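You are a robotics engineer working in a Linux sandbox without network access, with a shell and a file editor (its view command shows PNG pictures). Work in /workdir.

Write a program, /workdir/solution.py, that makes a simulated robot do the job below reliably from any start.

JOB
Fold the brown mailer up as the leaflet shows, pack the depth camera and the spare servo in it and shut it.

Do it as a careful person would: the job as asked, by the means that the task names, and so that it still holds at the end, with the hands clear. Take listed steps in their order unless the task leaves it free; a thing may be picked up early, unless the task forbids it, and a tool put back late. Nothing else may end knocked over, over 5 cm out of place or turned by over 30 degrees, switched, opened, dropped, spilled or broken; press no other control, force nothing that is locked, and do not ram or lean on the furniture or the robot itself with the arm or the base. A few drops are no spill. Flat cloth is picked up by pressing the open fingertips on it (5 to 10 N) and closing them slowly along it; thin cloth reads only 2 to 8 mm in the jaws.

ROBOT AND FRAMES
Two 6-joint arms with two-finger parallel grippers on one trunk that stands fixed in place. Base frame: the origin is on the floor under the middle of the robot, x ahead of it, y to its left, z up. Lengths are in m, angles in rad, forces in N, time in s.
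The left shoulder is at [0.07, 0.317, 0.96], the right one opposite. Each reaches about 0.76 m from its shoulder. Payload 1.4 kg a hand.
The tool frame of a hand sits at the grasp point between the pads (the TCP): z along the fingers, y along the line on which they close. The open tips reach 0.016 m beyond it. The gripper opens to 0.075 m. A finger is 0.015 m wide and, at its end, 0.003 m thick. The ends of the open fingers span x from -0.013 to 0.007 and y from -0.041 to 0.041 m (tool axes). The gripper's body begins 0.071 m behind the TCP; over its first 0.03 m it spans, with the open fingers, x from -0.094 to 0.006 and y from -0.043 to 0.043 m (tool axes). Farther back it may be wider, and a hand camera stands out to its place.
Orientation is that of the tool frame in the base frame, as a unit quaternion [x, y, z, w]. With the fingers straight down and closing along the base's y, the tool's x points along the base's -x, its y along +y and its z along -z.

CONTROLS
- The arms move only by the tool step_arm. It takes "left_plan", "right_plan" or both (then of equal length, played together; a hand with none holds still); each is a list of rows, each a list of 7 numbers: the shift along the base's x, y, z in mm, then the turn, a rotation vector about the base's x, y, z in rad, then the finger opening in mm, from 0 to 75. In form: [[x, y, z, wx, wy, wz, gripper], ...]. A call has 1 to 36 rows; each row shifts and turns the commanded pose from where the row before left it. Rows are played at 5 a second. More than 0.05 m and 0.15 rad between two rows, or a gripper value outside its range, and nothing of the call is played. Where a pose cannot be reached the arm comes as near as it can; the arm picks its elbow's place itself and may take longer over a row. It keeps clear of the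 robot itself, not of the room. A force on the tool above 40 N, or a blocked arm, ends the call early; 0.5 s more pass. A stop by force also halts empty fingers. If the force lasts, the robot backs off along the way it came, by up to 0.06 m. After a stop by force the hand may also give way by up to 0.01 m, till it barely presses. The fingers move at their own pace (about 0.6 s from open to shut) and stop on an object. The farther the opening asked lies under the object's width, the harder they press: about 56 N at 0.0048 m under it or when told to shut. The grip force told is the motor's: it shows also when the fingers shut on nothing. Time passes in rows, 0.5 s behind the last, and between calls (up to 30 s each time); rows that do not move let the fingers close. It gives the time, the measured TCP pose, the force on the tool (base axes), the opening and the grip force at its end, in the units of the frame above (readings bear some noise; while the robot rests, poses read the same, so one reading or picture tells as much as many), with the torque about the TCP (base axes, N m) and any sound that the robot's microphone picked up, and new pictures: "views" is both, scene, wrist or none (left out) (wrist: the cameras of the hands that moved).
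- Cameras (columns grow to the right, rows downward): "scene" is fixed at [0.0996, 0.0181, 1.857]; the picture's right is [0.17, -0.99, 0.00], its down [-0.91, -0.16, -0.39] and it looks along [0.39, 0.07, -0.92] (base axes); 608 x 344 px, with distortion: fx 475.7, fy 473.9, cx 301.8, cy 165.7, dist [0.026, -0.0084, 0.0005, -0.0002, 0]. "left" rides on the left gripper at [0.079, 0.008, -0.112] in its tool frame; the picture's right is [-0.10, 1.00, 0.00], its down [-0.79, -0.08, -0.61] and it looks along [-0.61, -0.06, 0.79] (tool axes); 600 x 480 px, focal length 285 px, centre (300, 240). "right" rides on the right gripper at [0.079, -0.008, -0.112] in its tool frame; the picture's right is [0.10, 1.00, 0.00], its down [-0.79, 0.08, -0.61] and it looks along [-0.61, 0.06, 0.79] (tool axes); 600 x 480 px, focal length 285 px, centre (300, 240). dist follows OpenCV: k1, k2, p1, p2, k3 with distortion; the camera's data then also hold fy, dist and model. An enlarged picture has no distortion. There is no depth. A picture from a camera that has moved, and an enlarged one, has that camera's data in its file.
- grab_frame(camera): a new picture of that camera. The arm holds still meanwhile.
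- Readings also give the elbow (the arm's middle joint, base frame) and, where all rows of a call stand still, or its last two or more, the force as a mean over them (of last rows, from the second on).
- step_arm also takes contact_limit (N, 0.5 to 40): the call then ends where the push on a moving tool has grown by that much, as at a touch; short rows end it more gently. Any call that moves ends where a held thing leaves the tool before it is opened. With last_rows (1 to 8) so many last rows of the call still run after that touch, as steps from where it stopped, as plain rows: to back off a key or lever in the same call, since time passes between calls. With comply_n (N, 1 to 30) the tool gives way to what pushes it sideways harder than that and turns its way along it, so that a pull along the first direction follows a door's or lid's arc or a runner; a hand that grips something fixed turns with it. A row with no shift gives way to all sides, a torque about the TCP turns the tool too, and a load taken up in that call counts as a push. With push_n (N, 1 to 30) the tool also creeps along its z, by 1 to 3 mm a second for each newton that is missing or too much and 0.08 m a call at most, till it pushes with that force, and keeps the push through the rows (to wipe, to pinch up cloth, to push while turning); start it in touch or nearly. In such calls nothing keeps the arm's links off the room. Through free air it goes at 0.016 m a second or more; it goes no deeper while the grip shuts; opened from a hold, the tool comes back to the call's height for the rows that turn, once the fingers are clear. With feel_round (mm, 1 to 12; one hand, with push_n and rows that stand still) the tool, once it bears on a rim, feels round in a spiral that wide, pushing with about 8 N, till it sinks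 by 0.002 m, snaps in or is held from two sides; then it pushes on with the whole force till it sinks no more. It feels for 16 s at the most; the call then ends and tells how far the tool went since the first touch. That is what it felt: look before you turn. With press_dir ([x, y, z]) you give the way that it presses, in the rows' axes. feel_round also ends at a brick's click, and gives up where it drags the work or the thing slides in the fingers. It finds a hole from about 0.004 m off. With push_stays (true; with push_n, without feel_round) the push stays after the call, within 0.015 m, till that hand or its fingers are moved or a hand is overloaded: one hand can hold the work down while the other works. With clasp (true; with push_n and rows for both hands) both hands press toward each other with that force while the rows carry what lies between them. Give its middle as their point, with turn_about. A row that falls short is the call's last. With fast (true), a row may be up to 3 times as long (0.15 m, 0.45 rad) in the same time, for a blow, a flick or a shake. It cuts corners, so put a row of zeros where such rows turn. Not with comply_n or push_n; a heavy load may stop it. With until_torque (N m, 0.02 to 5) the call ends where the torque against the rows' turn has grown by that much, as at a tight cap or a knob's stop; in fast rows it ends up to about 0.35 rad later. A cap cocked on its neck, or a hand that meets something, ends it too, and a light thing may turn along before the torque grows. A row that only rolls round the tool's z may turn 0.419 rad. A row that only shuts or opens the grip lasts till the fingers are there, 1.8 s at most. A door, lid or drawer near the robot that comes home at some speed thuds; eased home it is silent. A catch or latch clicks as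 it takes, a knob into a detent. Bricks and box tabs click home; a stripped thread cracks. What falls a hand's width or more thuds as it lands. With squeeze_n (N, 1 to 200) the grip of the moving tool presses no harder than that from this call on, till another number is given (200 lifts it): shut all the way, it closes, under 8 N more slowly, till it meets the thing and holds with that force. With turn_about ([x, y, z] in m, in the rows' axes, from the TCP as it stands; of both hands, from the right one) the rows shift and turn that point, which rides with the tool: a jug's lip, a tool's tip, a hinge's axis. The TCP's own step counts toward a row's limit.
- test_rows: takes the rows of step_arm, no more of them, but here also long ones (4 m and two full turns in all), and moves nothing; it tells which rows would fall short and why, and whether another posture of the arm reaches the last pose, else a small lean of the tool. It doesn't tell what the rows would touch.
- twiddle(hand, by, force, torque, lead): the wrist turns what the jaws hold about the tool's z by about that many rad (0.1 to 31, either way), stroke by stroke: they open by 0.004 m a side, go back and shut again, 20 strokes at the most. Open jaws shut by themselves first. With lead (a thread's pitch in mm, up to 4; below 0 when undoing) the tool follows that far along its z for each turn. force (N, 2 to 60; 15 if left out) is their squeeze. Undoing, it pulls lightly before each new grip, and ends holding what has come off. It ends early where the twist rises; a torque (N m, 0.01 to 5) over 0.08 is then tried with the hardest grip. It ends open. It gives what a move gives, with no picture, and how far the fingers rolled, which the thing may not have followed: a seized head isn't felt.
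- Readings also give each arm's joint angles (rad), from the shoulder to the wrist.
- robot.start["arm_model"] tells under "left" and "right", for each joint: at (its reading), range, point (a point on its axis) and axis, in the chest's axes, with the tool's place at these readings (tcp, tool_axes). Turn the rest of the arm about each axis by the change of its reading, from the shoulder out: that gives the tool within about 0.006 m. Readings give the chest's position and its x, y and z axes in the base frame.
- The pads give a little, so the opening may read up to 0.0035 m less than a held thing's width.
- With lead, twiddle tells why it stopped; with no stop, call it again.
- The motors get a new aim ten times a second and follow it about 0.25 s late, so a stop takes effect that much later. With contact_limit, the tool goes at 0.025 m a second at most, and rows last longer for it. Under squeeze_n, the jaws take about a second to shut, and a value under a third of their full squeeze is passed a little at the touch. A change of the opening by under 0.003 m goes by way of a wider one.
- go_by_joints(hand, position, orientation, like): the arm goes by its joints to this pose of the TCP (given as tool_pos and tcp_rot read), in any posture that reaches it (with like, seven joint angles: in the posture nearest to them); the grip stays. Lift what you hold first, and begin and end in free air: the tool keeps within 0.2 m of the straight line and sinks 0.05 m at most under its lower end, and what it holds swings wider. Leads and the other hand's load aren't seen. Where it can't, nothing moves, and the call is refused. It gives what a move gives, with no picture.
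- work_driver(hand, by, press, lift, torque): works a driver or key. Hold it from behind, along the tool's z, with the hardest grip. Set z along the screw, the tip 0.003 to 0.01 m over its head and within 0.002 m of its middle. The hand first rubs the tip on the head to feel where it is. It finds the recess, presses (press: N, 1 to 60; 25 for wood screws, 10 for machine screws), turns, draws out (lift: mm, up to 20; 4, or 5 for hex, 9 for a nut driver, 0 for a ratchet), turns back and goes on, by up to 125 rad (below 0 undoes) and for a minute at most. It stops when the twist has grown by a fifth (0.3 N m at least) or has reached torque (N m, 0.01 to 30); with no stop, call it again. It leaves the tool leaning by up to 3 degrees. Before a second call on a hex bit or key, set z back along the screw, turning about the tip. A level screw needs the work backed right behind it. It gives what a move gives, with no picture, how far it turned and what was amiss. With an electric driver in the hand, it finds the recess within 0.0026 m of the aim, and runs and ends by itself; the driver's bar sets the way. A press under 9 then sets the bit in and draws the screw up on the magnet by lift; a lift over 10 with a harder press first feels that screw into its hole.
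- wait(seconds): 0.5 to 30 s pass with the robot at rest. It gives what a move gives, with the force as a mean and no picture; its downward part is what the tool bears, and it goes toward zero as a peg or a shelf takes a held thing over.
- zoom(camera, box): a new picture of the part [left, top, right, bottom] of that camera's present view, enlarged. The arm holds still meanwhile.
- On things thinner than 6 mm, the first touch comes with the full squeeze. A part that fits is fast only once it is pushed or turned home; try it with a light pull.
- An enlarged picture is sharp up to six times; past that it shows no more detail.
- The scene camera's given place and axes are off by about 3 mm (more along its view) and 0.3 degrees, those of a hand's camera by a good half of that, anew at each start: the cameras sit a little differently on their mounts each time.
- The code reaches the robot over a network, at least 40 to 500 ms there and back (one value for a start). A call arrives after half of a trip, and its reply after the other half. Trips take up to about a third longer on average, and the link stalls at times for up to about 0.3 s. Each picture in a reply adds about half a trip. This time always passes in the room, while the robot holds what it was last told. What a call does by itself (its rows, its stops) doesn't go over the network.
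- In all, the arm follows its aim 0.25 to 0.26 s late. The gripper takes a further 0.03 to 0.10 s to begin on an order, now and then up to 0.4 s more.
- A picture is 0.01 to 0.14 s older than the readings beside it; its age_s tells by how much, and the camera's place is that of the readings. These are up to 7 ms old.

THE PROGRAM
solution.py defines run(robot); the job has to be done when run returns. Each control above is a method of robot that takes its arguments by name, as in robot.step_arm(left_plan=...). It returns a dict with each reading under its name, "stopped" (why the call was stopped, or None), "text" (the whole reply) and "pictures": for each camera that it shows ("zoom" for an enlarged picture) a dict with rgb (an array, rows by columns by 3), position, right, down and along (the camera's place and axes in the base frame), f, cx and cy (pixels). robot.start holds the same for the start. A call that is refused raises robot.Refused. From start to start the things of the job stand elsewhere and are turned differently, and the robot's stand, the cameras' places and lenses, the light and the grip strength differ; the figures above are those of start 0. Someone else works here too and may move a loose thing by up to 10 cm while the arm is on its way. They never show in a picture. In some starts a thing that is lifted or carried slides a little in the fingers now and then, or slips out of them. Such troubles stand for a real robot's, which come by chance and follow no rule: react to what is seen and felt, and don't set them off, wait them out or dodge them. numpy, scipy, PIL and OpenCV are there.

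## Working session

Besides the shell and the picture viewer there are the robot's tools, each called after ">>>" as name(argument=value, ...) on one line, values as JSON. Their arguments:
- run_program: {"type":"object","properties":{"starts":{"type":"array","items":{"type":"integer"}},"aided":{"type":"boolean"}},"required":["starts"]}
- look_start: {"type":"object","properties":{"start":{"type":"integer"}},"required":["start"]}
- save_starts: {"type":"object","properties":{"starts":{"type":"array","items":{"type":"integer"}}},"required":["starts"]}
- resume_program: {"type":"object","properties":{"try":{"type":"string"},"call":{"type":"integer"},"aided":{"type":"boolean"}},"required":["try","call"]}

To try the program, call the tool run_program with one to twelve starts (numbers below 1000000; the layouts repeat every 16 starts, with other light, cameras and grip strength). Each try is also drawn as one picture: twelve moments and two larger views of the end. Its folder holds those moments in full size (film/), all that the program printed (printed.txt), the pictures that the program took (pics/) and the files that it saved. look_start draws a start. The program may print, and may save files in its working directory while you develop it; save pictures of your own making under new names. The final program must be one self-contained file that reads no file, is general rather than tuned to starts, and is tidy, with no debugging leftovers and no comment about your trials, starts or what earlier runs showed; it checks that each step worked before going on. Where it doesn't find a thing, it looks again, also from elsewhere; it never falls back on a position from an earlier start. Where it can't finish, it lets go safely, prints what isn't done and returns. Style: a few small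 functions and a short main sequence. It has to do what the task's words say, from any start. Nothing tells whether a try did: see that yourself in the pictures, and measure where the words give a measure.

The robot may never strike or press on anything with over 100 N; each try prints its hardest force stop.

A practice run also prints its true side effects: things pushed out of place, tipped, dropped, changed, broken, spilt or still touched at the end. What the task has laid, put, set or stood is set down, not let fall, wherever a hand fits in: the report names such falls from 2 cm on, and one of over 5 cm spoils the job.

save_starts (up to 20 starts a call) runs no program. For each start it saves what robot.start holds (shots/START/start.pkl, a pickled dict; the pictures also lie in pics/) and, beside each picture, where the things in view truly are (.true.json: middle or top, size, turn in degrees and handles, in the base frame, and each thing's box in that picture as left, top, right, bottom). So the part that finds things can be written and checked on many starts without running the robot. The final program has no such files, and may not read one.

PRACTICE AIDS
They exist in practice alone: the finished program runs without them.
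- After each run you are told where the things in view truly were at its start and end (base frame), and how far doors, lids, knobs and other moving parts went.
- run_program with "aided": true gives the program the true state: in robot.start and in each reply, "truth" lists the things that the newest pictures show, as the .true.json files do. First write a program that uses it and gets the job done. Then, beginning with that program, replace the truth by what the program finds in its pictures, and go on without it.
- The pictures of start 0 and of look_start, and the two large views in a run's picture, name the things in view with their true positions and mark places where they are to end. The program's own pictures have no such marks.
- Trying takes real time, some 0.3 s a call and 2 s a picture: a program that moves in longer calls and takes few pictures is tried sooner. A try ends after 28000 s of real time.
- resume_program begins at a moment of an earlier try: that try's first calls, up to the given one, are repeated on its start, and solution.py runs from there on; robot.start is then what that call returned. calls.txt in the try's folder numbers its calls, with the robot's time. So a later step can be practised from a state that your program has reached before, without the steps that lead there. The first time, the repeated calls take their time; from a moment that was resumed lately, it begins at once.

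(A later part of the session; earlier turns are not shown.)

View /workdir/v/a.png

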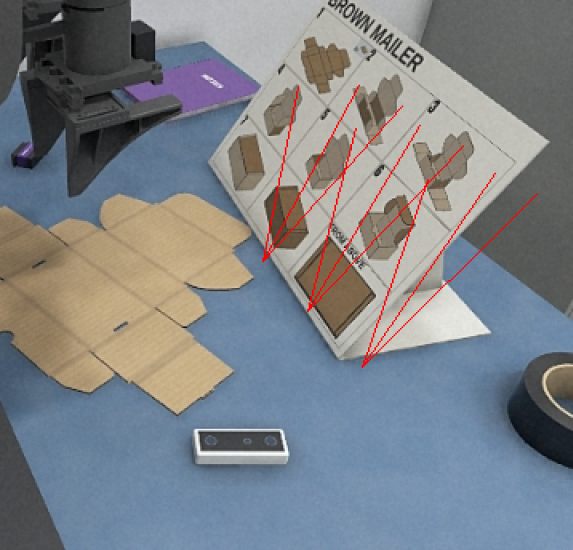

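```bash
cd /workdir && wc -l src/*
```

```text
   88 src/a_math.py
  210 src/b_arm.py
  124 src/c_model.py
  268 src/d_vision.py
  140 src/e_hands.py
  167 src/f_items.py
   93 src/f_layout.py
  171 src/g_steps.py
   83 src/h_close.py
  112 src/i_main.py
  115 src/y_dev.py
 1571 total
```

```bash
cd /workdir && cat src/a_math.py src/b_arm.py
```

```text
"""Folds the mailer, packs the depth camera and the servo, and shuts the lid.

Lengths are in mm and angles in degrees. Poses are 4 x 4 matrices.
"""
import re
from collections import namedtuple
from contextlib import suppress
from itertools import pairwise, product

import cv2
import numpy as np
from scipy.optimize import least_squares
from scipy.spatial import cKDTree
from scipy.spatial.transform import Rotation

X, Y, Z = np.eye(3)
inv = np.linalg.inv
norm = np.linalg.norm


class Failed(Exception):
    """A step could not be done."""


# ---------------------------------------------------------------- geometry

def sin(degrees):
    return np.sin(np.radians(degrees))


def cos(degrees):
    return np.cos(np.radians(degrees))


def heading(vector):
    return np.degrees(np.arctan2(vector[1], vector[0]))


def wrap(degrees, period=360):
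    return (degrees + period / 2) % period - period / 2


def unit(vector):
    vector = np.asarray(vector, float)
    return vector / (norm(vector, axis=-1, keepdims=True) + 1e-12)


def pose(place=(0, 0, 0), rotation=np.eye(3)):
    result = np.eye(4)
    result[:3, :3], result[:3, 3] = rotation, place
    return result


def rotation(vector):
    """The rotation matrix of a rotation vector in degrees."""
    return cv2.Rodrigues(np.radians(np.asarray(vector, float)))[0]


def turn(axis, degrees, about=(0, 0, 0)):
    matrix = rotation(unit(axis) * degrees)
    return pose(about - matrix @ about, matrix)


def nudge(six):
    """The pose made of three shifts and a rotation vector."""
    return pose(six[:3], rotation(six[3:]))


def difference(to, start):
    """The shift and the rotation vector that lead from one pose to another."""
    spin = Rotation.from_matrix(to[:3, :3] @ start[:3, :3].T).as_rotvec(degrees=True)
    return np.r_[to[:3, 3] - start[:3, 3], spin]


def moved(start, six):
    """The reverse of difference."""
    return pose(start[:3, 3] + six[:3], rotation(six[3:]) @ start[:3, :3])


def apply(transform, points):
    return np.asarray(points, float) @ transform[:3, :3].T + transform[:3, 3]


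def axes(z, x):
    """The rotation whose z axis is z and whose x axis lies nearest to x."""
    z = unit(z)
    x = unit(x - z * (z @ x))
    return np.c_[x, np.cross(z, x), z]


# ---------------------------------------------------------------- arms

TIP = np.array([1.2, 0, 16])
WRIST = np.array([-44, 0, -166])
CAMERA_BACK = np.array([98, 0, -135])
WRIST_LINK = 74
FULL_STRETCH = 508
JOINTS = [0, 1, 3, 4, 5, 6]
LINK_MASSES = (1.3, 0.9, 0.45, 0.35, 0.6)
SAG_PER_NM = np.array([0, 0.07, 0.13, 0.35, 0.35, 0])
GIVE_PER_NM = np.array([0.17, 0.17, 0.17, 2.1, 3.2, 5.7])
# Usual size of an arm's errors: joint zeros, camera mount, arm mount.
ERROR_SPREAD = np.array([1, 1, 1, 2, 2, 2, 2, 1.5, 2, 0.2, 0.2, 0.2, 12, 12, 4, 0.6, 0.6, 0.6])


class Arm:
    """One arm: the model that the robot reports, and that model's errors as learnt from pictures."""

    def __init__(self, start, name):
        model = start["arm_model"][name]
        chest = np.array(start["chest position"]) * 1000
        self.name, self.side = name, 1 if name == "right" else -1
        self.zero = np.degrees(model["at"])[JOINTS]
        self.range = np.degrees(model["range"])[JOINTS]
        self.points = np.array(model["point"])[JOINTS] * 1000 + chest
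        self.axes = unit(np.array(model["axis"])[JOINTS])
        tool = np.array(model["tool_axes"])
        self.tool = pose(np.array(model["tcp"]) * 1000 + chest, axes(tool[2], tool[0]))
        self.error = np.zeros(len(ERROR_SPREAD))
        self.read(start)
        self.mount = inv(self.reading) @ camera_pose(start["pictures"][name])
        self.resync()
        self.grip = float(np.clip(self.opening, 0, 75))

    def read(self, reply):
        self.reading = pose(np.array(reply[self.name + "_tool_pos"]) * 1000,
                            Rotation.from_quat(reply[self.name + "_tcp_rot"]).as_matrix())
        self.joints = self.solve(self.reading, np.degrees(reply[self.name + "_joint angles"])[JOINTS])
        self.force = np.array(reply.get(self.name + "_mean force", reply[self.name + "_wrist_force"]))
        self.opening = reply[self.name + "_opening"] * 1000

    def resync(self):
        """Take the measured pose as the commanded one, which is roughly so after a stop."""
        self.command, self.aim_joints, self.aim, self.anchored = self.reading, self.joints, self.pose, False

    def chain(self, joints):
        """The tool's pose and each joint's point and axis at these joint angles."""
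        frame, points, directions = np.eye(4), [], []
        for point, axis, angle in zip(self.points, self.axes, joints - self.zero):
            points.append(apply(frame, point))
            directions.append(frame[:3, :3] @ axis)
            frame = frame @ turn(axis, angle, point)
        return frame @ self.tool, np.array(points), np.array(directions)

    def solve(self, target, joints):
        """The joint angles, near the given ones, at which the model puts the tool at the target."""
        scale = np.r_[np.full(3, np.degrees(1 / 200)), np.ones(3)]
        for _ in range(40):
            tool, points, directions = self.chain(joints)
            miss = difference(target, tool) * scale
            if abs(miss).max() < 0.005:
                break
            jacobian = np.r_[np.cross(directions, tool[:3, 3] - points).T / 200, directions.T]
            step = np.linalg.solve(jacobian.T @ jacobian + 1e-3 * np.eye(6), jacobian.T @ miss)
            joints = joints + step * min(1, 25 / abs(step).max())
        return joints

    def stretch(self, tool):
        """How far from the shoulder the forearm has to end for the tool to be there."""
        wrist = apply(tool, WRIST) - (*self.points[0, :2], self.points[1, 2])
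        outward = unit(wrist * (1, 1, 0))
        link = WRIST_LINK * unit(outward * (outward @ tool[:3, 2]) + Z * tool[2, 2])
        return norm(wrist - link - outward * norm(self.points[1, :2] - self.points[0, :2]))

    def reaches(self, tool, spare=8):
        """Whether the arm gets there with room to spare, clear of the robot and of a wall at the table's end."""
        tool = inv(self.mounting(self.error)) @ tool
        joints = self.solve(tool, self.zero)
        tips, wrist, camera = apply(tool, (TIP, WRIST, CAMERA_BACK))
        return (self.stretch(tool) < FULL_STRETCH - spare and (camera[0] > 165 + spare or camera[2] > 900 + spare)
                and max(abs(wrist[1]) + 75, abs(camera[1]) + 20) < max(540 - spare, abs(tips[1]) + 110)
                and (abs(joints - self.range.mean(1)) < np.ptp(self.range, axis=1) / 2 - spare).all())

    def within_reach(self, tool):
        """The pose, leant about its tips as far as it takes for the arm to reach it."""
        tips = apply(tool, TIP)
        for _ in range(40):
            if self.stretch(tool) < FULL_STRETCH:
                break
            tool = turn(np.cross(tips - self.points[0], Z), 1, tips) @ tool
        return tool

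    def within_range(self, joints):
        """The joint angles cut to their ranges; the tool's attitude yields, the place of its tips doesn't."""
        low, high = (self.range + (2, -2)).T
        tips = apply(self.chain(joints)[0], TIP)
        for _ in range(5):
            if (joints > high).any() or (joints < low).any():
                joints = self.solve(tip_at(tips, self.chain(joints.clip(low, high))[0][:3, :3]), joints)
        return joints.clip(low, high)

    def sag(self, joints):
        """How far the joints give under the arm's weight, which the motors don't see."""
        tool, points, directions = self.chain(joints)
        centres = [points[1:3].mean(0), points[2:4].mean(0), points[4], points[5], apply(tool, (-44, 0, -90))]
        torque = np.zeros(6)
        for link, (centre, mass) in enumerate(zip(centres, LINK_MASSES), 2):
            torque[:link] += mass * 9.81e-3 * (np.cross(Z, centre - points) * directions).sum(1)[:link]
        return torque * SAG_PER_NM

    def mounting(self, error):
        return pose(self.points[0]) @ nudge(error[12:]) @ pose(-self.points[0])

    def true_pose(self, joints, error):
        return self.mounting(error) @ self.chain(joints + error[:6] + self.sag(joints))[0]

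    def true_camera(self, joints, error):
        return self.true_pose(joints, error) @ moved(self.mount, error[6:12])

    @property
    def pose(self):
        return self.true_pose(self.joints, self.error)

    def pushing(self, target, force, finger=0):
        """The aim at which the soft joints leave the tool at the target while its tips exert a force."""
        tool, points, directions = self.chain(self.solve(target, self.aim_joints))
        torque = np.cross(directions, apply(tool, TIP + finger * Y) - points) @ force / 1000
        give = torque * (GIVE_PER_NM + SAG_PER_NM)
        return moved(target, np.r_[np.radians(give) @ np.cross(directions, tool[:3, 3] - points), give @ directions])

    def row_to(self, target, grip):
        """The step_arm row that takes the true tool from its last aim to the target."""
        joints = self.solve(self.within_reach(inv(self.mounting(self.error)) @ target), self.aim_joints) - self.error[:6]
        joints = self.within_range(joints - self.sag(joints))
        for _ in range(30):
            command = self.chain(joints)[0]
            step = difference(command, self.command)
            if norm(step[:3]) < 49 and norm(step[3:]) < 8.5:
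                break
            joints = 0.8 * joints + 0.2 * self.aim_joints
        self.command, self.aim_joints, self.aim, self.grip = command, joints, target, grip
        return [*map(float, step[:3]), *map(float, np.radians(step[3:])), float(grip)]


class Rig:
    """Both arms, their cameras and what has been learnt with them."""

    def __init__(self, robot):
        self.robot = robot
        self.left, self.right = self.arms = Arm(robot.start, "left"), Arm(robot.start, "right")
        self.heard = ""
        self.surveys = []
        self.free_strip = self.box = None

    def arm(self, side):
        return self.right if side > 0 else self.left

    def move(self, paths, speed=30, spin=7, rest=0, **options):
        """Lead the arms along their paths, side by side.

        A path is a list of poses, each alone or paired with a finger opening.
        speed and spin are the largest shift and turn of a row; rest adds rows that stand still.
        """
        rows = {arm: [] for arm in paths}
        last = {arm: (arm.aim, arm.grip) for arm in paths}
        for index in range(max(map(len, paths.values()))):
            stops = {arm: path[min(index, len(path) - 1)] for arm, path in paths.items()}
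            stops = {arm: stop if isinstance(stop, tuple) else (stop, last[arm][1]) for arm, stop in stops.items()}
            steps = {arm: difference(stops[arm][0], last[arm][0]) for arm in paths}
            count = max(int(max(norm(step[:3]) / speed, norm(step[3:]) / spin) + 0.999) or 1 for step in steps.values())
            for arm, (start, grip) in last.items():
                rows[arm] += [(moved(start, steps[arm] * part), grip + (stops[arm][1] - grip) * part)
                              for part in np.arange(1, count + 1) / count]
            last = stops
        for arm in paths:
            rows[arm] += [last[arm]] * rest
        for first in range(0, max(map(len, rows.values())), 36):
            self.play({arm: rows[arm][first:first + 36] for arm in paths}, options)

    def play(self, rows, options):
        plans = {arm.name + "_plan": [arm.row_to(*row) for row in rows[arm]] for arm in rows}
        self.reply = self.robot.step_arm(**plans, **options)
        self.heard += " ".join(re.findall("heard: .*", self.reply["text"]))
        for arm in self.arms:
            arm.read(self.reply)
        if self.reply["stopped"] or "out of reach" in self.reply["text"]:
            for arm in self.arms:
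                if arm in rows or f"({arm.name} hand)" in self.reply["text"]:
                    arm.resync()
            if "left the tool" not in self.reply["text"]:
                raise Failed(self.reply["stopped"] or "a pose is out of reach")
            done = max(int(re.search(r"row (\d+)", self.reply["text"])[1]) - 2, 0)
            self.move({arm: rows[arm][done:] for arm in rows}, **options)

    def anchor(self, arm):
        """Command the pose outright, so that the robot counts later rows from exactly there."""
        with suppress(self.robot.Refused):
            arm.read(self.robot.go_by_joints(
                hand=arm.name, position=(arm.command[:3, 3] / 1000).tolist(),
                orientation=Rotation.from_matrix(arm.command[:3, :3]).as_quat().tolist(),
                like=np.radians(np.insert(arm.aim_joints, 2, 0)).tolist()))
            arm.anchored = True

    def look(self, arm):
        if not arm.anchored:
            self.anchor(arm)
        picture = self.robot.grab_frame(camera=arm.name)["pictures"][arm.name]
        return View(picture, arm.true_camera(arm.joints, arm.error), arm.pose)
```

```bash
cd /workdir && cat src/c_model.py src/d_vision.py
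```

```text
# ---------------------------------------------------------------- the mailer

TABLE = 740
CARD = 3


def die_cut():
    """The panels of the flat blank: parent, a point of the crease, the way away from it, outline.

    The origin is the middle of the floor panel; y leads to the lid and x to the right.
    Panels that come in pairs are named (name, side), with side -1 for left and 1 for right.
    """
    def both(half):
        return half + [(-x, y) for x, y in half[::-1] if x]

    panels = {
        "floor": (None, None, None, both([(83.3, -51.5), (83.3, 51.5)])),
        "front": ("floor", -51.5 * Y, -Y, both([(0, -101), (6, -103), (10.5, -111.8), (80, -111.8), (80, -51.5)])),
        "back": ("floor", 51.5 * Y, Y, both([(80, 51.5), (80, 112.5)])),
        "lid": ("back", 112.5 * Y, Y, both([(72.5, 112.5), (72.5, 212.9)])),
        "flap": ("lid", 212.9 * Y, Y,
                 both([(67.2, 212.9), (67.2, 244), (66, 251.5), (61.3, 258.7), (54, 264), (45, 266)])),
    }
    ear = [(80, 54.5), (122.5, 54.5), (126.5, 58.5), (126.5, 94), (102, 108.5), (80, 110)]
    pairs = {
        "front ear": ("front", 80, [(x, -y) for x, y in ear[::-1]]),
        "back ear": ("back", 80, ear),
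        "outer": ("floor", 83.3, [(83.3, -52.7), (144.2, -52.7), (144.2, 52.7), (83.3, 52.7)]),
        "top": ("outer", 144.2, [(144.2, -48.6), (151, -48.3), (151, 48.3), (144.2, 48.6)]),
        "inner": ("top", 151, [(151, -48.3), (209, -45.3), (209, -10), (212, -9), (212, 9), (209, 10),
                               (209, 45.3), (151, 48.3)]),
        "wing": ("lid", 71.7, [(72.5, 115), (80, 116), (87, 119), (97, 125), (107.5, 135), (116, 145.5),
                               (123.3, 157), (123.3, 186.5), (72.5, 204.5)]),
    }
    for side in (-1, 1):
        for name, (parent, crease, outline) in pairs.items():
            panels[name, side] = (parent if parent in panels else (parent, side), side * crease * X, side * X,
                                  [(side * x, y) for x, y in outline][::side])
    return panels


PANELS = die_cut()
NAMES = list(PANELS)
CORNERS = {name: np.array([(x, y, CARD / 2) for x, y in panel[3]]) for name, panel in PANELS.items()}
MAP_ORIGIN = np.array([-220, -120])


def panel_maps():
    """For each panel a map of the flat blank, two pixels to the mm, that marks where it lies."""
    maps = np.zeros((len(PANELS), 800, 880), np.uint8)
    for image, (_, _, _, outline) in zip(maps, PANELS.values()):
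        cv2.fillPoly(image, [np.round((np.array(outline) - MAP_ORIGIN) * 2).astype(np.int32)], 1)
    return maps.astype(bool)


def rim_points():
    """Points along all panels' outlines: the panel's number, the point, the way along the outline."""
    rim = []
    for number, (_, _, _, outline) in enumerate(PANELS.values()):
        corners = np.c_[outline, np.zeros(len(outline))]
        for start, end in zip(corners, np.roll(corners, -1, 0)):
            length, along = norm(end - start), unit(end - start)
            if length > 11:
                rim += [(number, start + along * way, along)
                        for way in np.linspace(2.5, length - 2.5, int(length / 4))]
    return [np.array(column) for column in zip(*rim)]


PANEL_MAPS = panel_maps()
RIM_PANEL, RIM_POINT, RIM_ALONG = rim_points()
RIM_OUTWARD = np.cross(RIM_ALONG, Z)


class Mailer:
    """Where the mailer lies and how far each panel is folded."""

    def __init__(self, place, folds=()):
        self.pose = place
        self.folds = {**dict.fromkeys(NAMES[1:], 0.0), **dict(folds)}

    def folded(self, folds):
        return Mailer(self.pose, {**self.folds, **folds})

    def mirrored(self, side):
        """The mailer with the folds of the given side on its right."""
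        return self.folded({(name[0], name[1] * side): fold for name, fold in self.folds.items() if type(name) is tuple})

    def place(self, tool, side=1):
        """A tool pose in the mailer's frame, meant for its right side, as it is in the room for the given side."""
        return self.pose @ np.diag([side, 1, 1, 1]) @ tool @ np.diag([1, side, 1, 1])

    def frames(self):
        """For each panel, the pose that takes points of the flat blank to where they are now."""
        frames = {"floor": self.pose}
        for name in NAMES[1:]:
            parent, crease, away, _ = PANELS[name]
            frames[name] = frames[parent] @ turn((away[1], -away[0], 0), self.folds[name], crease + Z * CARD / 2)
        return frames

    def solids(self):
        """The corners of each panel."""
        return [apply(frame, CORNERS[name]) for name, frame in self.frames().items()]

    def middle(self):
        """The point on the table around which the card is spread."""
        return apply(self.pose, 40 * cos(self.folds["back"]) * Y)


def first_hit(frames, origin, rays, faces=(0, CARD)):
    """The number of the panel that each ray meets first, or -1, and how far along the ray that is."""
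    start = np.einsum("pi,pij->pj", origin - frames[:, :3, 3], frames[:, :3, :3]).T[..., None]
    along = np.moveaxis(frames[:, :3, :3], 2, 0) @ rays.T
    distances = []
    for face in faces:
        distance = (face - start[2]) / (along[2] + 1e-12)
        column, row = (np.clip((start[axis] + along[axis] * distance - MAP_ORIGIN[axis]) * 2 + 0.5, 0, last).astype(int)
                       for axis, last in enumerate((879, 799)))
        met = PANEL_MAPS[np.arange(len(frames))[:, None], row, column] & (distance > 0)
        distances.append(np.where(met, distance, np.inf))
    distances = np.min(distances, 0)
    nearest = distances.min(0)
    return np.where(nearest < np.inf, distances.argmin(0), -1), nearest


# ---------------------------------------------------------------- seeing

def block(low, high):
    """The corners of a cuboid."""
    return np.array(list(product(*zip(low, high))), float)


FINGER = np.array([(9, 34, 19), (-7, 34, 19), (9, 43, 19), (-60, 34, -35), (9, 34, -70), (9, 62, -48), (9, 64, -74)])
OPEN_HAND = [FINGER, FINGER * (1, -1, 1), block((-90, -54, -110), (8, 54, -61))]


def camera_pose(picture):
    return pose(np.array(picture["position"]) * 1000, axes(picture["along"], np.array(picture["right"])))


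def sample(image, pixels):
    pixels = pixels.astype(np.float32)
    return cv2.remap(image, pixels[..., 0], pixels[..., 1], cv2.INTER_LINEAR)


class View:
    """A picture from an open hand. warmth is about 1 on card, -1 on the table and 0 on grey."""

    def __init__(self, picture, place, tool):
        self.pose = place
        self.focal = np.array([picture["f"], picture.get("fy", picture["f"])])
        self.centre = np.array([picture["cx"], picture["cy"]]) - 0.5
        self.bend = np.array(picture.get("dist", (0, 0)))[:2]
        self.rgb = cv2.GaussianBlur(picture["rgb"].astype(np.float32), (0, 0), 0.7)
        self.clear = 1 - self.mask([apply(tool, part) for part in OPEN_HAND])
        red, green, blue = cv2.split(cv2.GaussianBlur(self.rgb, (0, 0), 0.8))
        hue = (red - blue) / (red + blue + 20)
        cold = np.median(np.r_[hue[hue < -0.09], np.full(2000, -0.17)])
        warm = np.median(np.r_[hue[hue > cold + 0.27], np.full(2000, cold + 0.35)])
        self.warmth = (2 * (hue - cold) / min(warm - cold, 0.38) - 1).astype(np.float32)
        self.card = np.clip(3 * (self.warmth - 0.45), -1, 1) * self.clear
        self.purple = np.clip(10 * (red + blue - 2 * green) / (red + blue + 20) - 1.2, -1, 1) * self.clear
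        self.foreign = np.maximum(np.clip(2.2 - 4 * abs(self.warmth), -1, 1) * self.clear, self.purple)
        down, across = np.gradient(np.log(self.rgb[..., 0] + 20))
        self.grain = cv2.GaussianBlur(np.dstack([across ** 2 - down ** 2, 2 * across * down, self.clear]), (0, 0), 1.3)

    def project(self, points, place=None):
        local = apply(inv(self.pose if place is None else place), points)
        flat = local[..., :2] / np.maximum(local[..., 2:], 10)
        square = np.minimum((flat ** 2).sum(-1, keepdims=True), 1)
        return flat * (1 + self.bend[0] * square + self.bend[1] * square ** 2) * self.focal + self.centre

    def rays(self, pixels):
        flat = (np.asarray(pixels, float) - self.centre) / self.focal
        square = np.minimum((flat ** 2).sum(-1, keepdims=True), 1)
        flat = flat / (1 + self.bend[0] * square + self.bend[1] * square ** 2)
        return unit(np.concatenate([flat, np.ones_like(square)], -1) @ self.pose[:3, :3].T)

    def on_table(self, pixels):
        rays, eye = self.rays(pixels), self.pose[:3, 3]
        return eye + rays * (TABLE - eye[2]) / np.minimum(rays[..., 2:], -0.01)

    def mask(self, solids, place=None):
        """The pixels that convex solids cover, each given by its corners."""
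        mask = np.zeros(self.rgb.shape[:2], np.uint8)
        corners = np.round(self.project(np.concatenate(solids), place) * 8).astype(np.int32)
        for part in np.split(corners, np.cumsum([len(solid) for solid in solids[:-1]], dtype=int)):
            cv2.fillConvexPoly(mask, cv2.convexHull(part), 1, shift=3)
        return mask

    def covered(self, layer, solids, place=None):
        mask = self.mask(solids, place)
        return cv2.mean(layer, mask)[0] * cv2.countNonZero(mask)

    def rim_support(self, frames):
        """How much of the panels' visible rims lies on edges in the picture, less how much doesn't, in pixels."""
        eye, own = self.pose[:3, 3], frames[RIM_PANEL]
        points = np.einsum("nij,nj->ni", own[:, :3, :3], RIM_POINT + Z * CARD / 2) + own[:, :3, 3]
        visible = first_hit(frames, eye, points - eye, [CARD / 2])[1] > 0.985
        pixel = self.project(points[visible])
        along = np.einsum("nij,nj->ni", own[visible, :3, :3], RIM_ALONG[visible])
        across, down = unit(self.project(points[visible] + along) - pixel).T
        straight, slant, clear = sample(self.grain, pixel[None])[0].T
        strength = np.sqrt(np.maximum(straight * (down ** 2 - across ** 2) - slant * 2 * across * down, 0))
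        pairs = cKDTree(pixel).query_pairs(8, output_type="ndarray")
        overlap = 1 - norm(pixel[pairs[:, 0]] - pixel[pairs[:, 1]], axis=1) / 8
        crowd = 1 + np.bincount(pairs.ravel(), overlap.repeat(2), len(pixel))
        return (8 * clear / crowd * (strength / (strength + 0.015) - 0.4)).sum()

    def misfit(self, layer, solids):
        """The share of pixels, just inside or just outside the solids' outline, that belie it."""
        mask = self.mask(solids)
        grown, shrunk = ([change(mask, np.ones((size, size))) for size in (5, 15)] for change in (cv2.dilate, cv2.erode))
        inside, outside = layer[shrunk[0] > shrunk[1]], layer[grown[1] > grown[0]]
        return max(((band < -0.5).sum() + 3) / (np.count_nonzero(band) + 3) for band in (inside, -outside))


def climb(score, steps, levels=4):
    """The highest score, and the change that gives it, found from no change in steps that halve."""
    change = np.zeros(len(steps[0]))
    best = score(change)
    for level in range(levels):
        before = None
        while best != before:
            before = best
            for step in np.r_[steps, -steps] / 2 ** level:
                while (value := score(change + step)) > best:
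                    best, change = value, change + step
    return best, change


def slid(place, change):
    """A pose shifted over the table and turned about the vertical."""
    return moved(place, np.array([change[0], change[1], 0, 0, 0, change[2]]))


def settle(score, places, step):
    """The pose with the highest score that can be reached from any of the places."""
    tries = [(*climb(lambda change: score(slid(place, change)), np.diag((step, step, 8))), place) for place in places]
    _, change, place = max(tries, key=lambda result: result[0])
    return slid(place, change)


class Outline:
    """Those points of the mailer's rims that have no card behind them, and where a picture has them."""

    def __init__(self, view, mailer, reach):
        self.view, eye = view, view.pose[:3, 3]
        frames = np.array(list(mailer.frames().values()))
        upper = np.array([apply(inv(frame), eye)[2] > CARD / 2 for frame in frames])
        self.panel, self.point = RIM_PANEL, RIM_POINT + np.outer(upper[RIM_PANEL], Z * CARD)
        pixel = view.project(self.places(frames))
        along = unit(view.project(self.places(frames, RIM_ALONG)) - pixel)
        normal = np.c_[along[:, 1], -along[:, 0]]
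        normal *= np.sign(((view.project(self.places(frames, RIM_OUTWARD)) - pixel) * normal).sum(1))[:, None]
        other_face = view.project(self.places(frames, np.outer(1 - 2 * upper[RIM_PANEL], Z * CARD)))
        cut = np.clip(((other_face - pixel) * normal).sum(1), 0, 15)
        offset, kept = self.search(pixel, normal, cut, reach)
        kept &= first_hit(frames, eye, view.rays(pixel - 3 * normal))[0] == self.panel
        kept &= first_hit(frames, eye, view.rays(pixel + (cut + 5)[:, None] * normal))[0] < 0
        self.panel, self.point, self.normal = self.panel[kept], self.point[kept], normal[kept]
        self.pixel = (pixel + normal * offset[:, None])[kept]

    def places(self, frames, offset=0):
        frames = frames[self.panel]
        return np.einsum("nij,nj->ni", frames[:, :3, :3], self.point + offset) + frames[:, :3, 3]

    def search(self, pixel, normal, cut, reach):
        """Along each normal, the step from card to the background or to the dark cut edge before it."""
        view, steps = self.view, np.arange(-reach - 1, reach + 1.1, 0.5)
        line = pixel[:, None] + normal[:, None] * steps[:, None]
        beyond = line + (cut + 4)[:, None, None] * normal[:, None]
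        red, _, blue = np.moveaxis(sample(view.rgb, line), -1, 0)
        lit = sample(view.rgb, line - 2.5 * normal[:, None])[..., 0] > 1.25 * sample(view.rgb, beyond)[..., 0]
        fall = -np.where((cut[:, None] > 1.5) & lit, np.gradient(red, axis=1), np.gradient(1.5 * (red - blue), axis=1))
        fits = (sample(view.card, line - 2.5 * normal[:, None]) > 0) & (sample(view.card, beyond) < -0.5)
        best = (fall * fits)[:, 1:-1].argmax(1) + 1
        before, peak, after = (fall[np.arange(len(best)), best + shift] for shift in (-1, 0, 1))
        fine = np.clip((before - after) / np.minimum(2 * (before - 2 * peak + after), -1e-6), -1, 1)
        return steps[best] + fine / 2, (peak > 3) & fits[np.arange(len(best)), best]

    def misses(self, frames, place=None):
        return ((self.view.project(self.places(frames), place) - self.pixel) * self.normal).sum(1)


def agreement(mailer, views):
    solids = mailer.solids()
    return sum(view.covered(view.card, solids) for view in views)


def seek(mailer, views, shift=0, spin=0):
    """The mailer moved to where it covers most card, sought from starts up to a shift and a spin away."""
    def score(place):
        return agreement(Mailer(place, mailer.folds), views)

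    line = np.arange(-shift, shift + 1, 50)
    places = [slid(mailer.pose, change) for change in product(line, line, np.arange(-spin, spin + 1, 20))]
    return Mailer(settle(score, sorted(places, key=score)[-6:], 16), mailer.folds)


def evidence(mailer, views):
    frames = np.array(list(mailer.frames().values()))
    return agreement(mailer, views) + 8 * sum(view.rim_support(frames) for view in views)


# Changes of a mailer that are hard to tell from none, and so have to be tried together.
JOINT_CHANGES = [{"y": 1, "back": 0.4}, {"y": 1, "back": 0.4, "front": -1}, {"y": 1, "back": 1, "lid": -1, "front": -1},
                 {"back": 1, "lid": -1.5}, {"lid": 1, "flap": -1.5},
                 {("top", 1): 2, ("inner", 1): -2}, {("top", -1): 2, ("inner", -1): -2}]


def refine(mailer, views, expected, doubtful):
    """The mailer with its pose and folds as the pictures have them; without clear evidence, folded as expected."""
    def score(trial):
        return evidence(trial, views) - 15 * sum(abs(trial.folds[name] - expected[name]) ** 0.5 for name in expected)

    def changed(change):
        return Mailer(mailer.pose @ slid(np.eye(4), change), mailer.folds).folded(
            {name: mailer.folds[name] + more for name, more in zip(loose[3:], change[3:])})

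    for name in doubtful:
        mailer = max((mailer.folded({name: angle}) for angle in [mailer.folds[name], *range(-45, 126, 5)]), key=score)
    loose = ["x", "y", "yaw", *(name for name in NAMES[1:] if name in doubtful or name in NAMES[1:5] and expected["back"] > 30)]
    steps = [[step.get(name, 0) for name in loose] for step in JOINT_CHANGES if set(step) <= set(loose)]
    return changed(climb(lambda change: score(changed(change)), 3 * np.array([*np.eye(len(loose)), *steps]), 3)[1])


def interpret(mailer, views, doubtful):
    """The mailer as the pictures show it, and how badly that fits them. The search widens till it fits well."""
    anything = NAMES[1:] if mailer.folds["back"] > 30 else doubtful
    best = mailer, 1
    for shift, spin, names in ((0, 0, doubtful), (200, 180, doubtful), (0, 0, anything)):
        seen = seek(best[0], views, shift, spin)
        for scanned in ((), names, names):
            seen = refine(seen, views, mailer.folds, scanned)
        misfit = np.mean([view.misfit(view.card, seen.solids()) for view in views])
        best = min(best, (seen, misfit), key=lambda result: result[1])
        if misfit < 0.05:
            break
    return best


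def locate_camera(view, blank):
    """Correct a view's pose by the blank's outline; give the matrix that weighs errors of that pose, or None."""
    start, solids, frames = view.pose, blank.solids(), np.array(list(blank.frames().values()))
    layer = np.where(view.foreign > 0, 0, view.card)
    change = np.r_[0, 0, 0, climb(lambda spin: view.covered(layer, solids, moved(start, np.r_[0, 0, 0, spin]))
                                  - 10 * spin @ spin, 2 * np.eye(3), 3)[1]]
    for reach in (30, 15, 8, 5, 4):
        view.pose = moved(start, change)
        outline = Outline(view, blank, reach)
        if len(outline.panel) < 40:
            return None
        fit = least_squares(lambda six: np.r_[outline.misses(frames, moved(start, six)), six[:3] / 30, six[3:] / 10],
                            change, loss="cauchy", f_scale=reach / 8)
        change = fit.x
    view.pose = moved(start, change)
    covariance = inv(fit.jac.T @ fit.jac) + np.diag([0.5, 0.5, 0.5, 0.12, 0.12, 0.12]) ** 2
    return inv(np.linalg.cholesky(covariance)) if np.median(abs(fit.fun)) < 0.45 else None


def learn_errors(arms, surveys):
    """Fit the arms' errors, and where the blank lay in each survey, to all sightings of it.

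    A sighting is an arm, its joint angles, its camera's pose relative to the blank and a weight matrix.
    Gives the blank's pose in the last survey, and how far each sighting in that survey is off.
    """
    def misses(values):
        errors, changes = values[:36].reshape(2, -1), values[36:].reshape(-1, 3)
        return np.concatenate([*errors / ERROR_SPREAD] + [
            weight @ difference(arm.true_camera(joints, errors[arms.index(arm)]), slid(place, change) @ seen)
            for (place, sightings), change in zip(surveys, changes) for arm, joints, seen, weight in sightings])

    fit = least_squares(misses, np.r_[arms[0].error, arms[1].error, np.zeros(3 * len(surveys))],
                        x_scale="jac", loss="soft_l1", f_scale=2.5, ftol=1e-4)
    for arm, error in zip(arms, fit.x[:36].reshape(2, -1)):
        arm.error, arm.aim = error, arm.true_pose(arm.aim_joints, error)
    place, sightings = surveys[-1]
    return slid(place, fit.x[-3:]), norm(fit.fun.reshape(-1, 6)[-len(sightings):], axis=1)


def free_strip(views, blank):
    """How far ahead of the robot the table begins, and how far it is free from there."""
    marks = np.arange(150, 760, 5)
    places = np.array([[(x, y, TABLE) for y in range(-140, 141, 5)] for x in marks])
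    bare = np.zeros(places.shape[:2])
    for view in views:
        free = (view.warmth < -0.5) | (cv2.dilate(view.mask(blank.solids()), np.ones((7, 7))) > 0)
        bare += sample(np.float32(2 * free - 1) * view.clear, view.project(places))
    balance = np.cumsum((bare > 0).sum(1) - 3 * (bare < 0).sum(1))
    return marks[balance[marks < 450].argmin()], marks[marks > 450][balance[marks > 450].argmax()]
```

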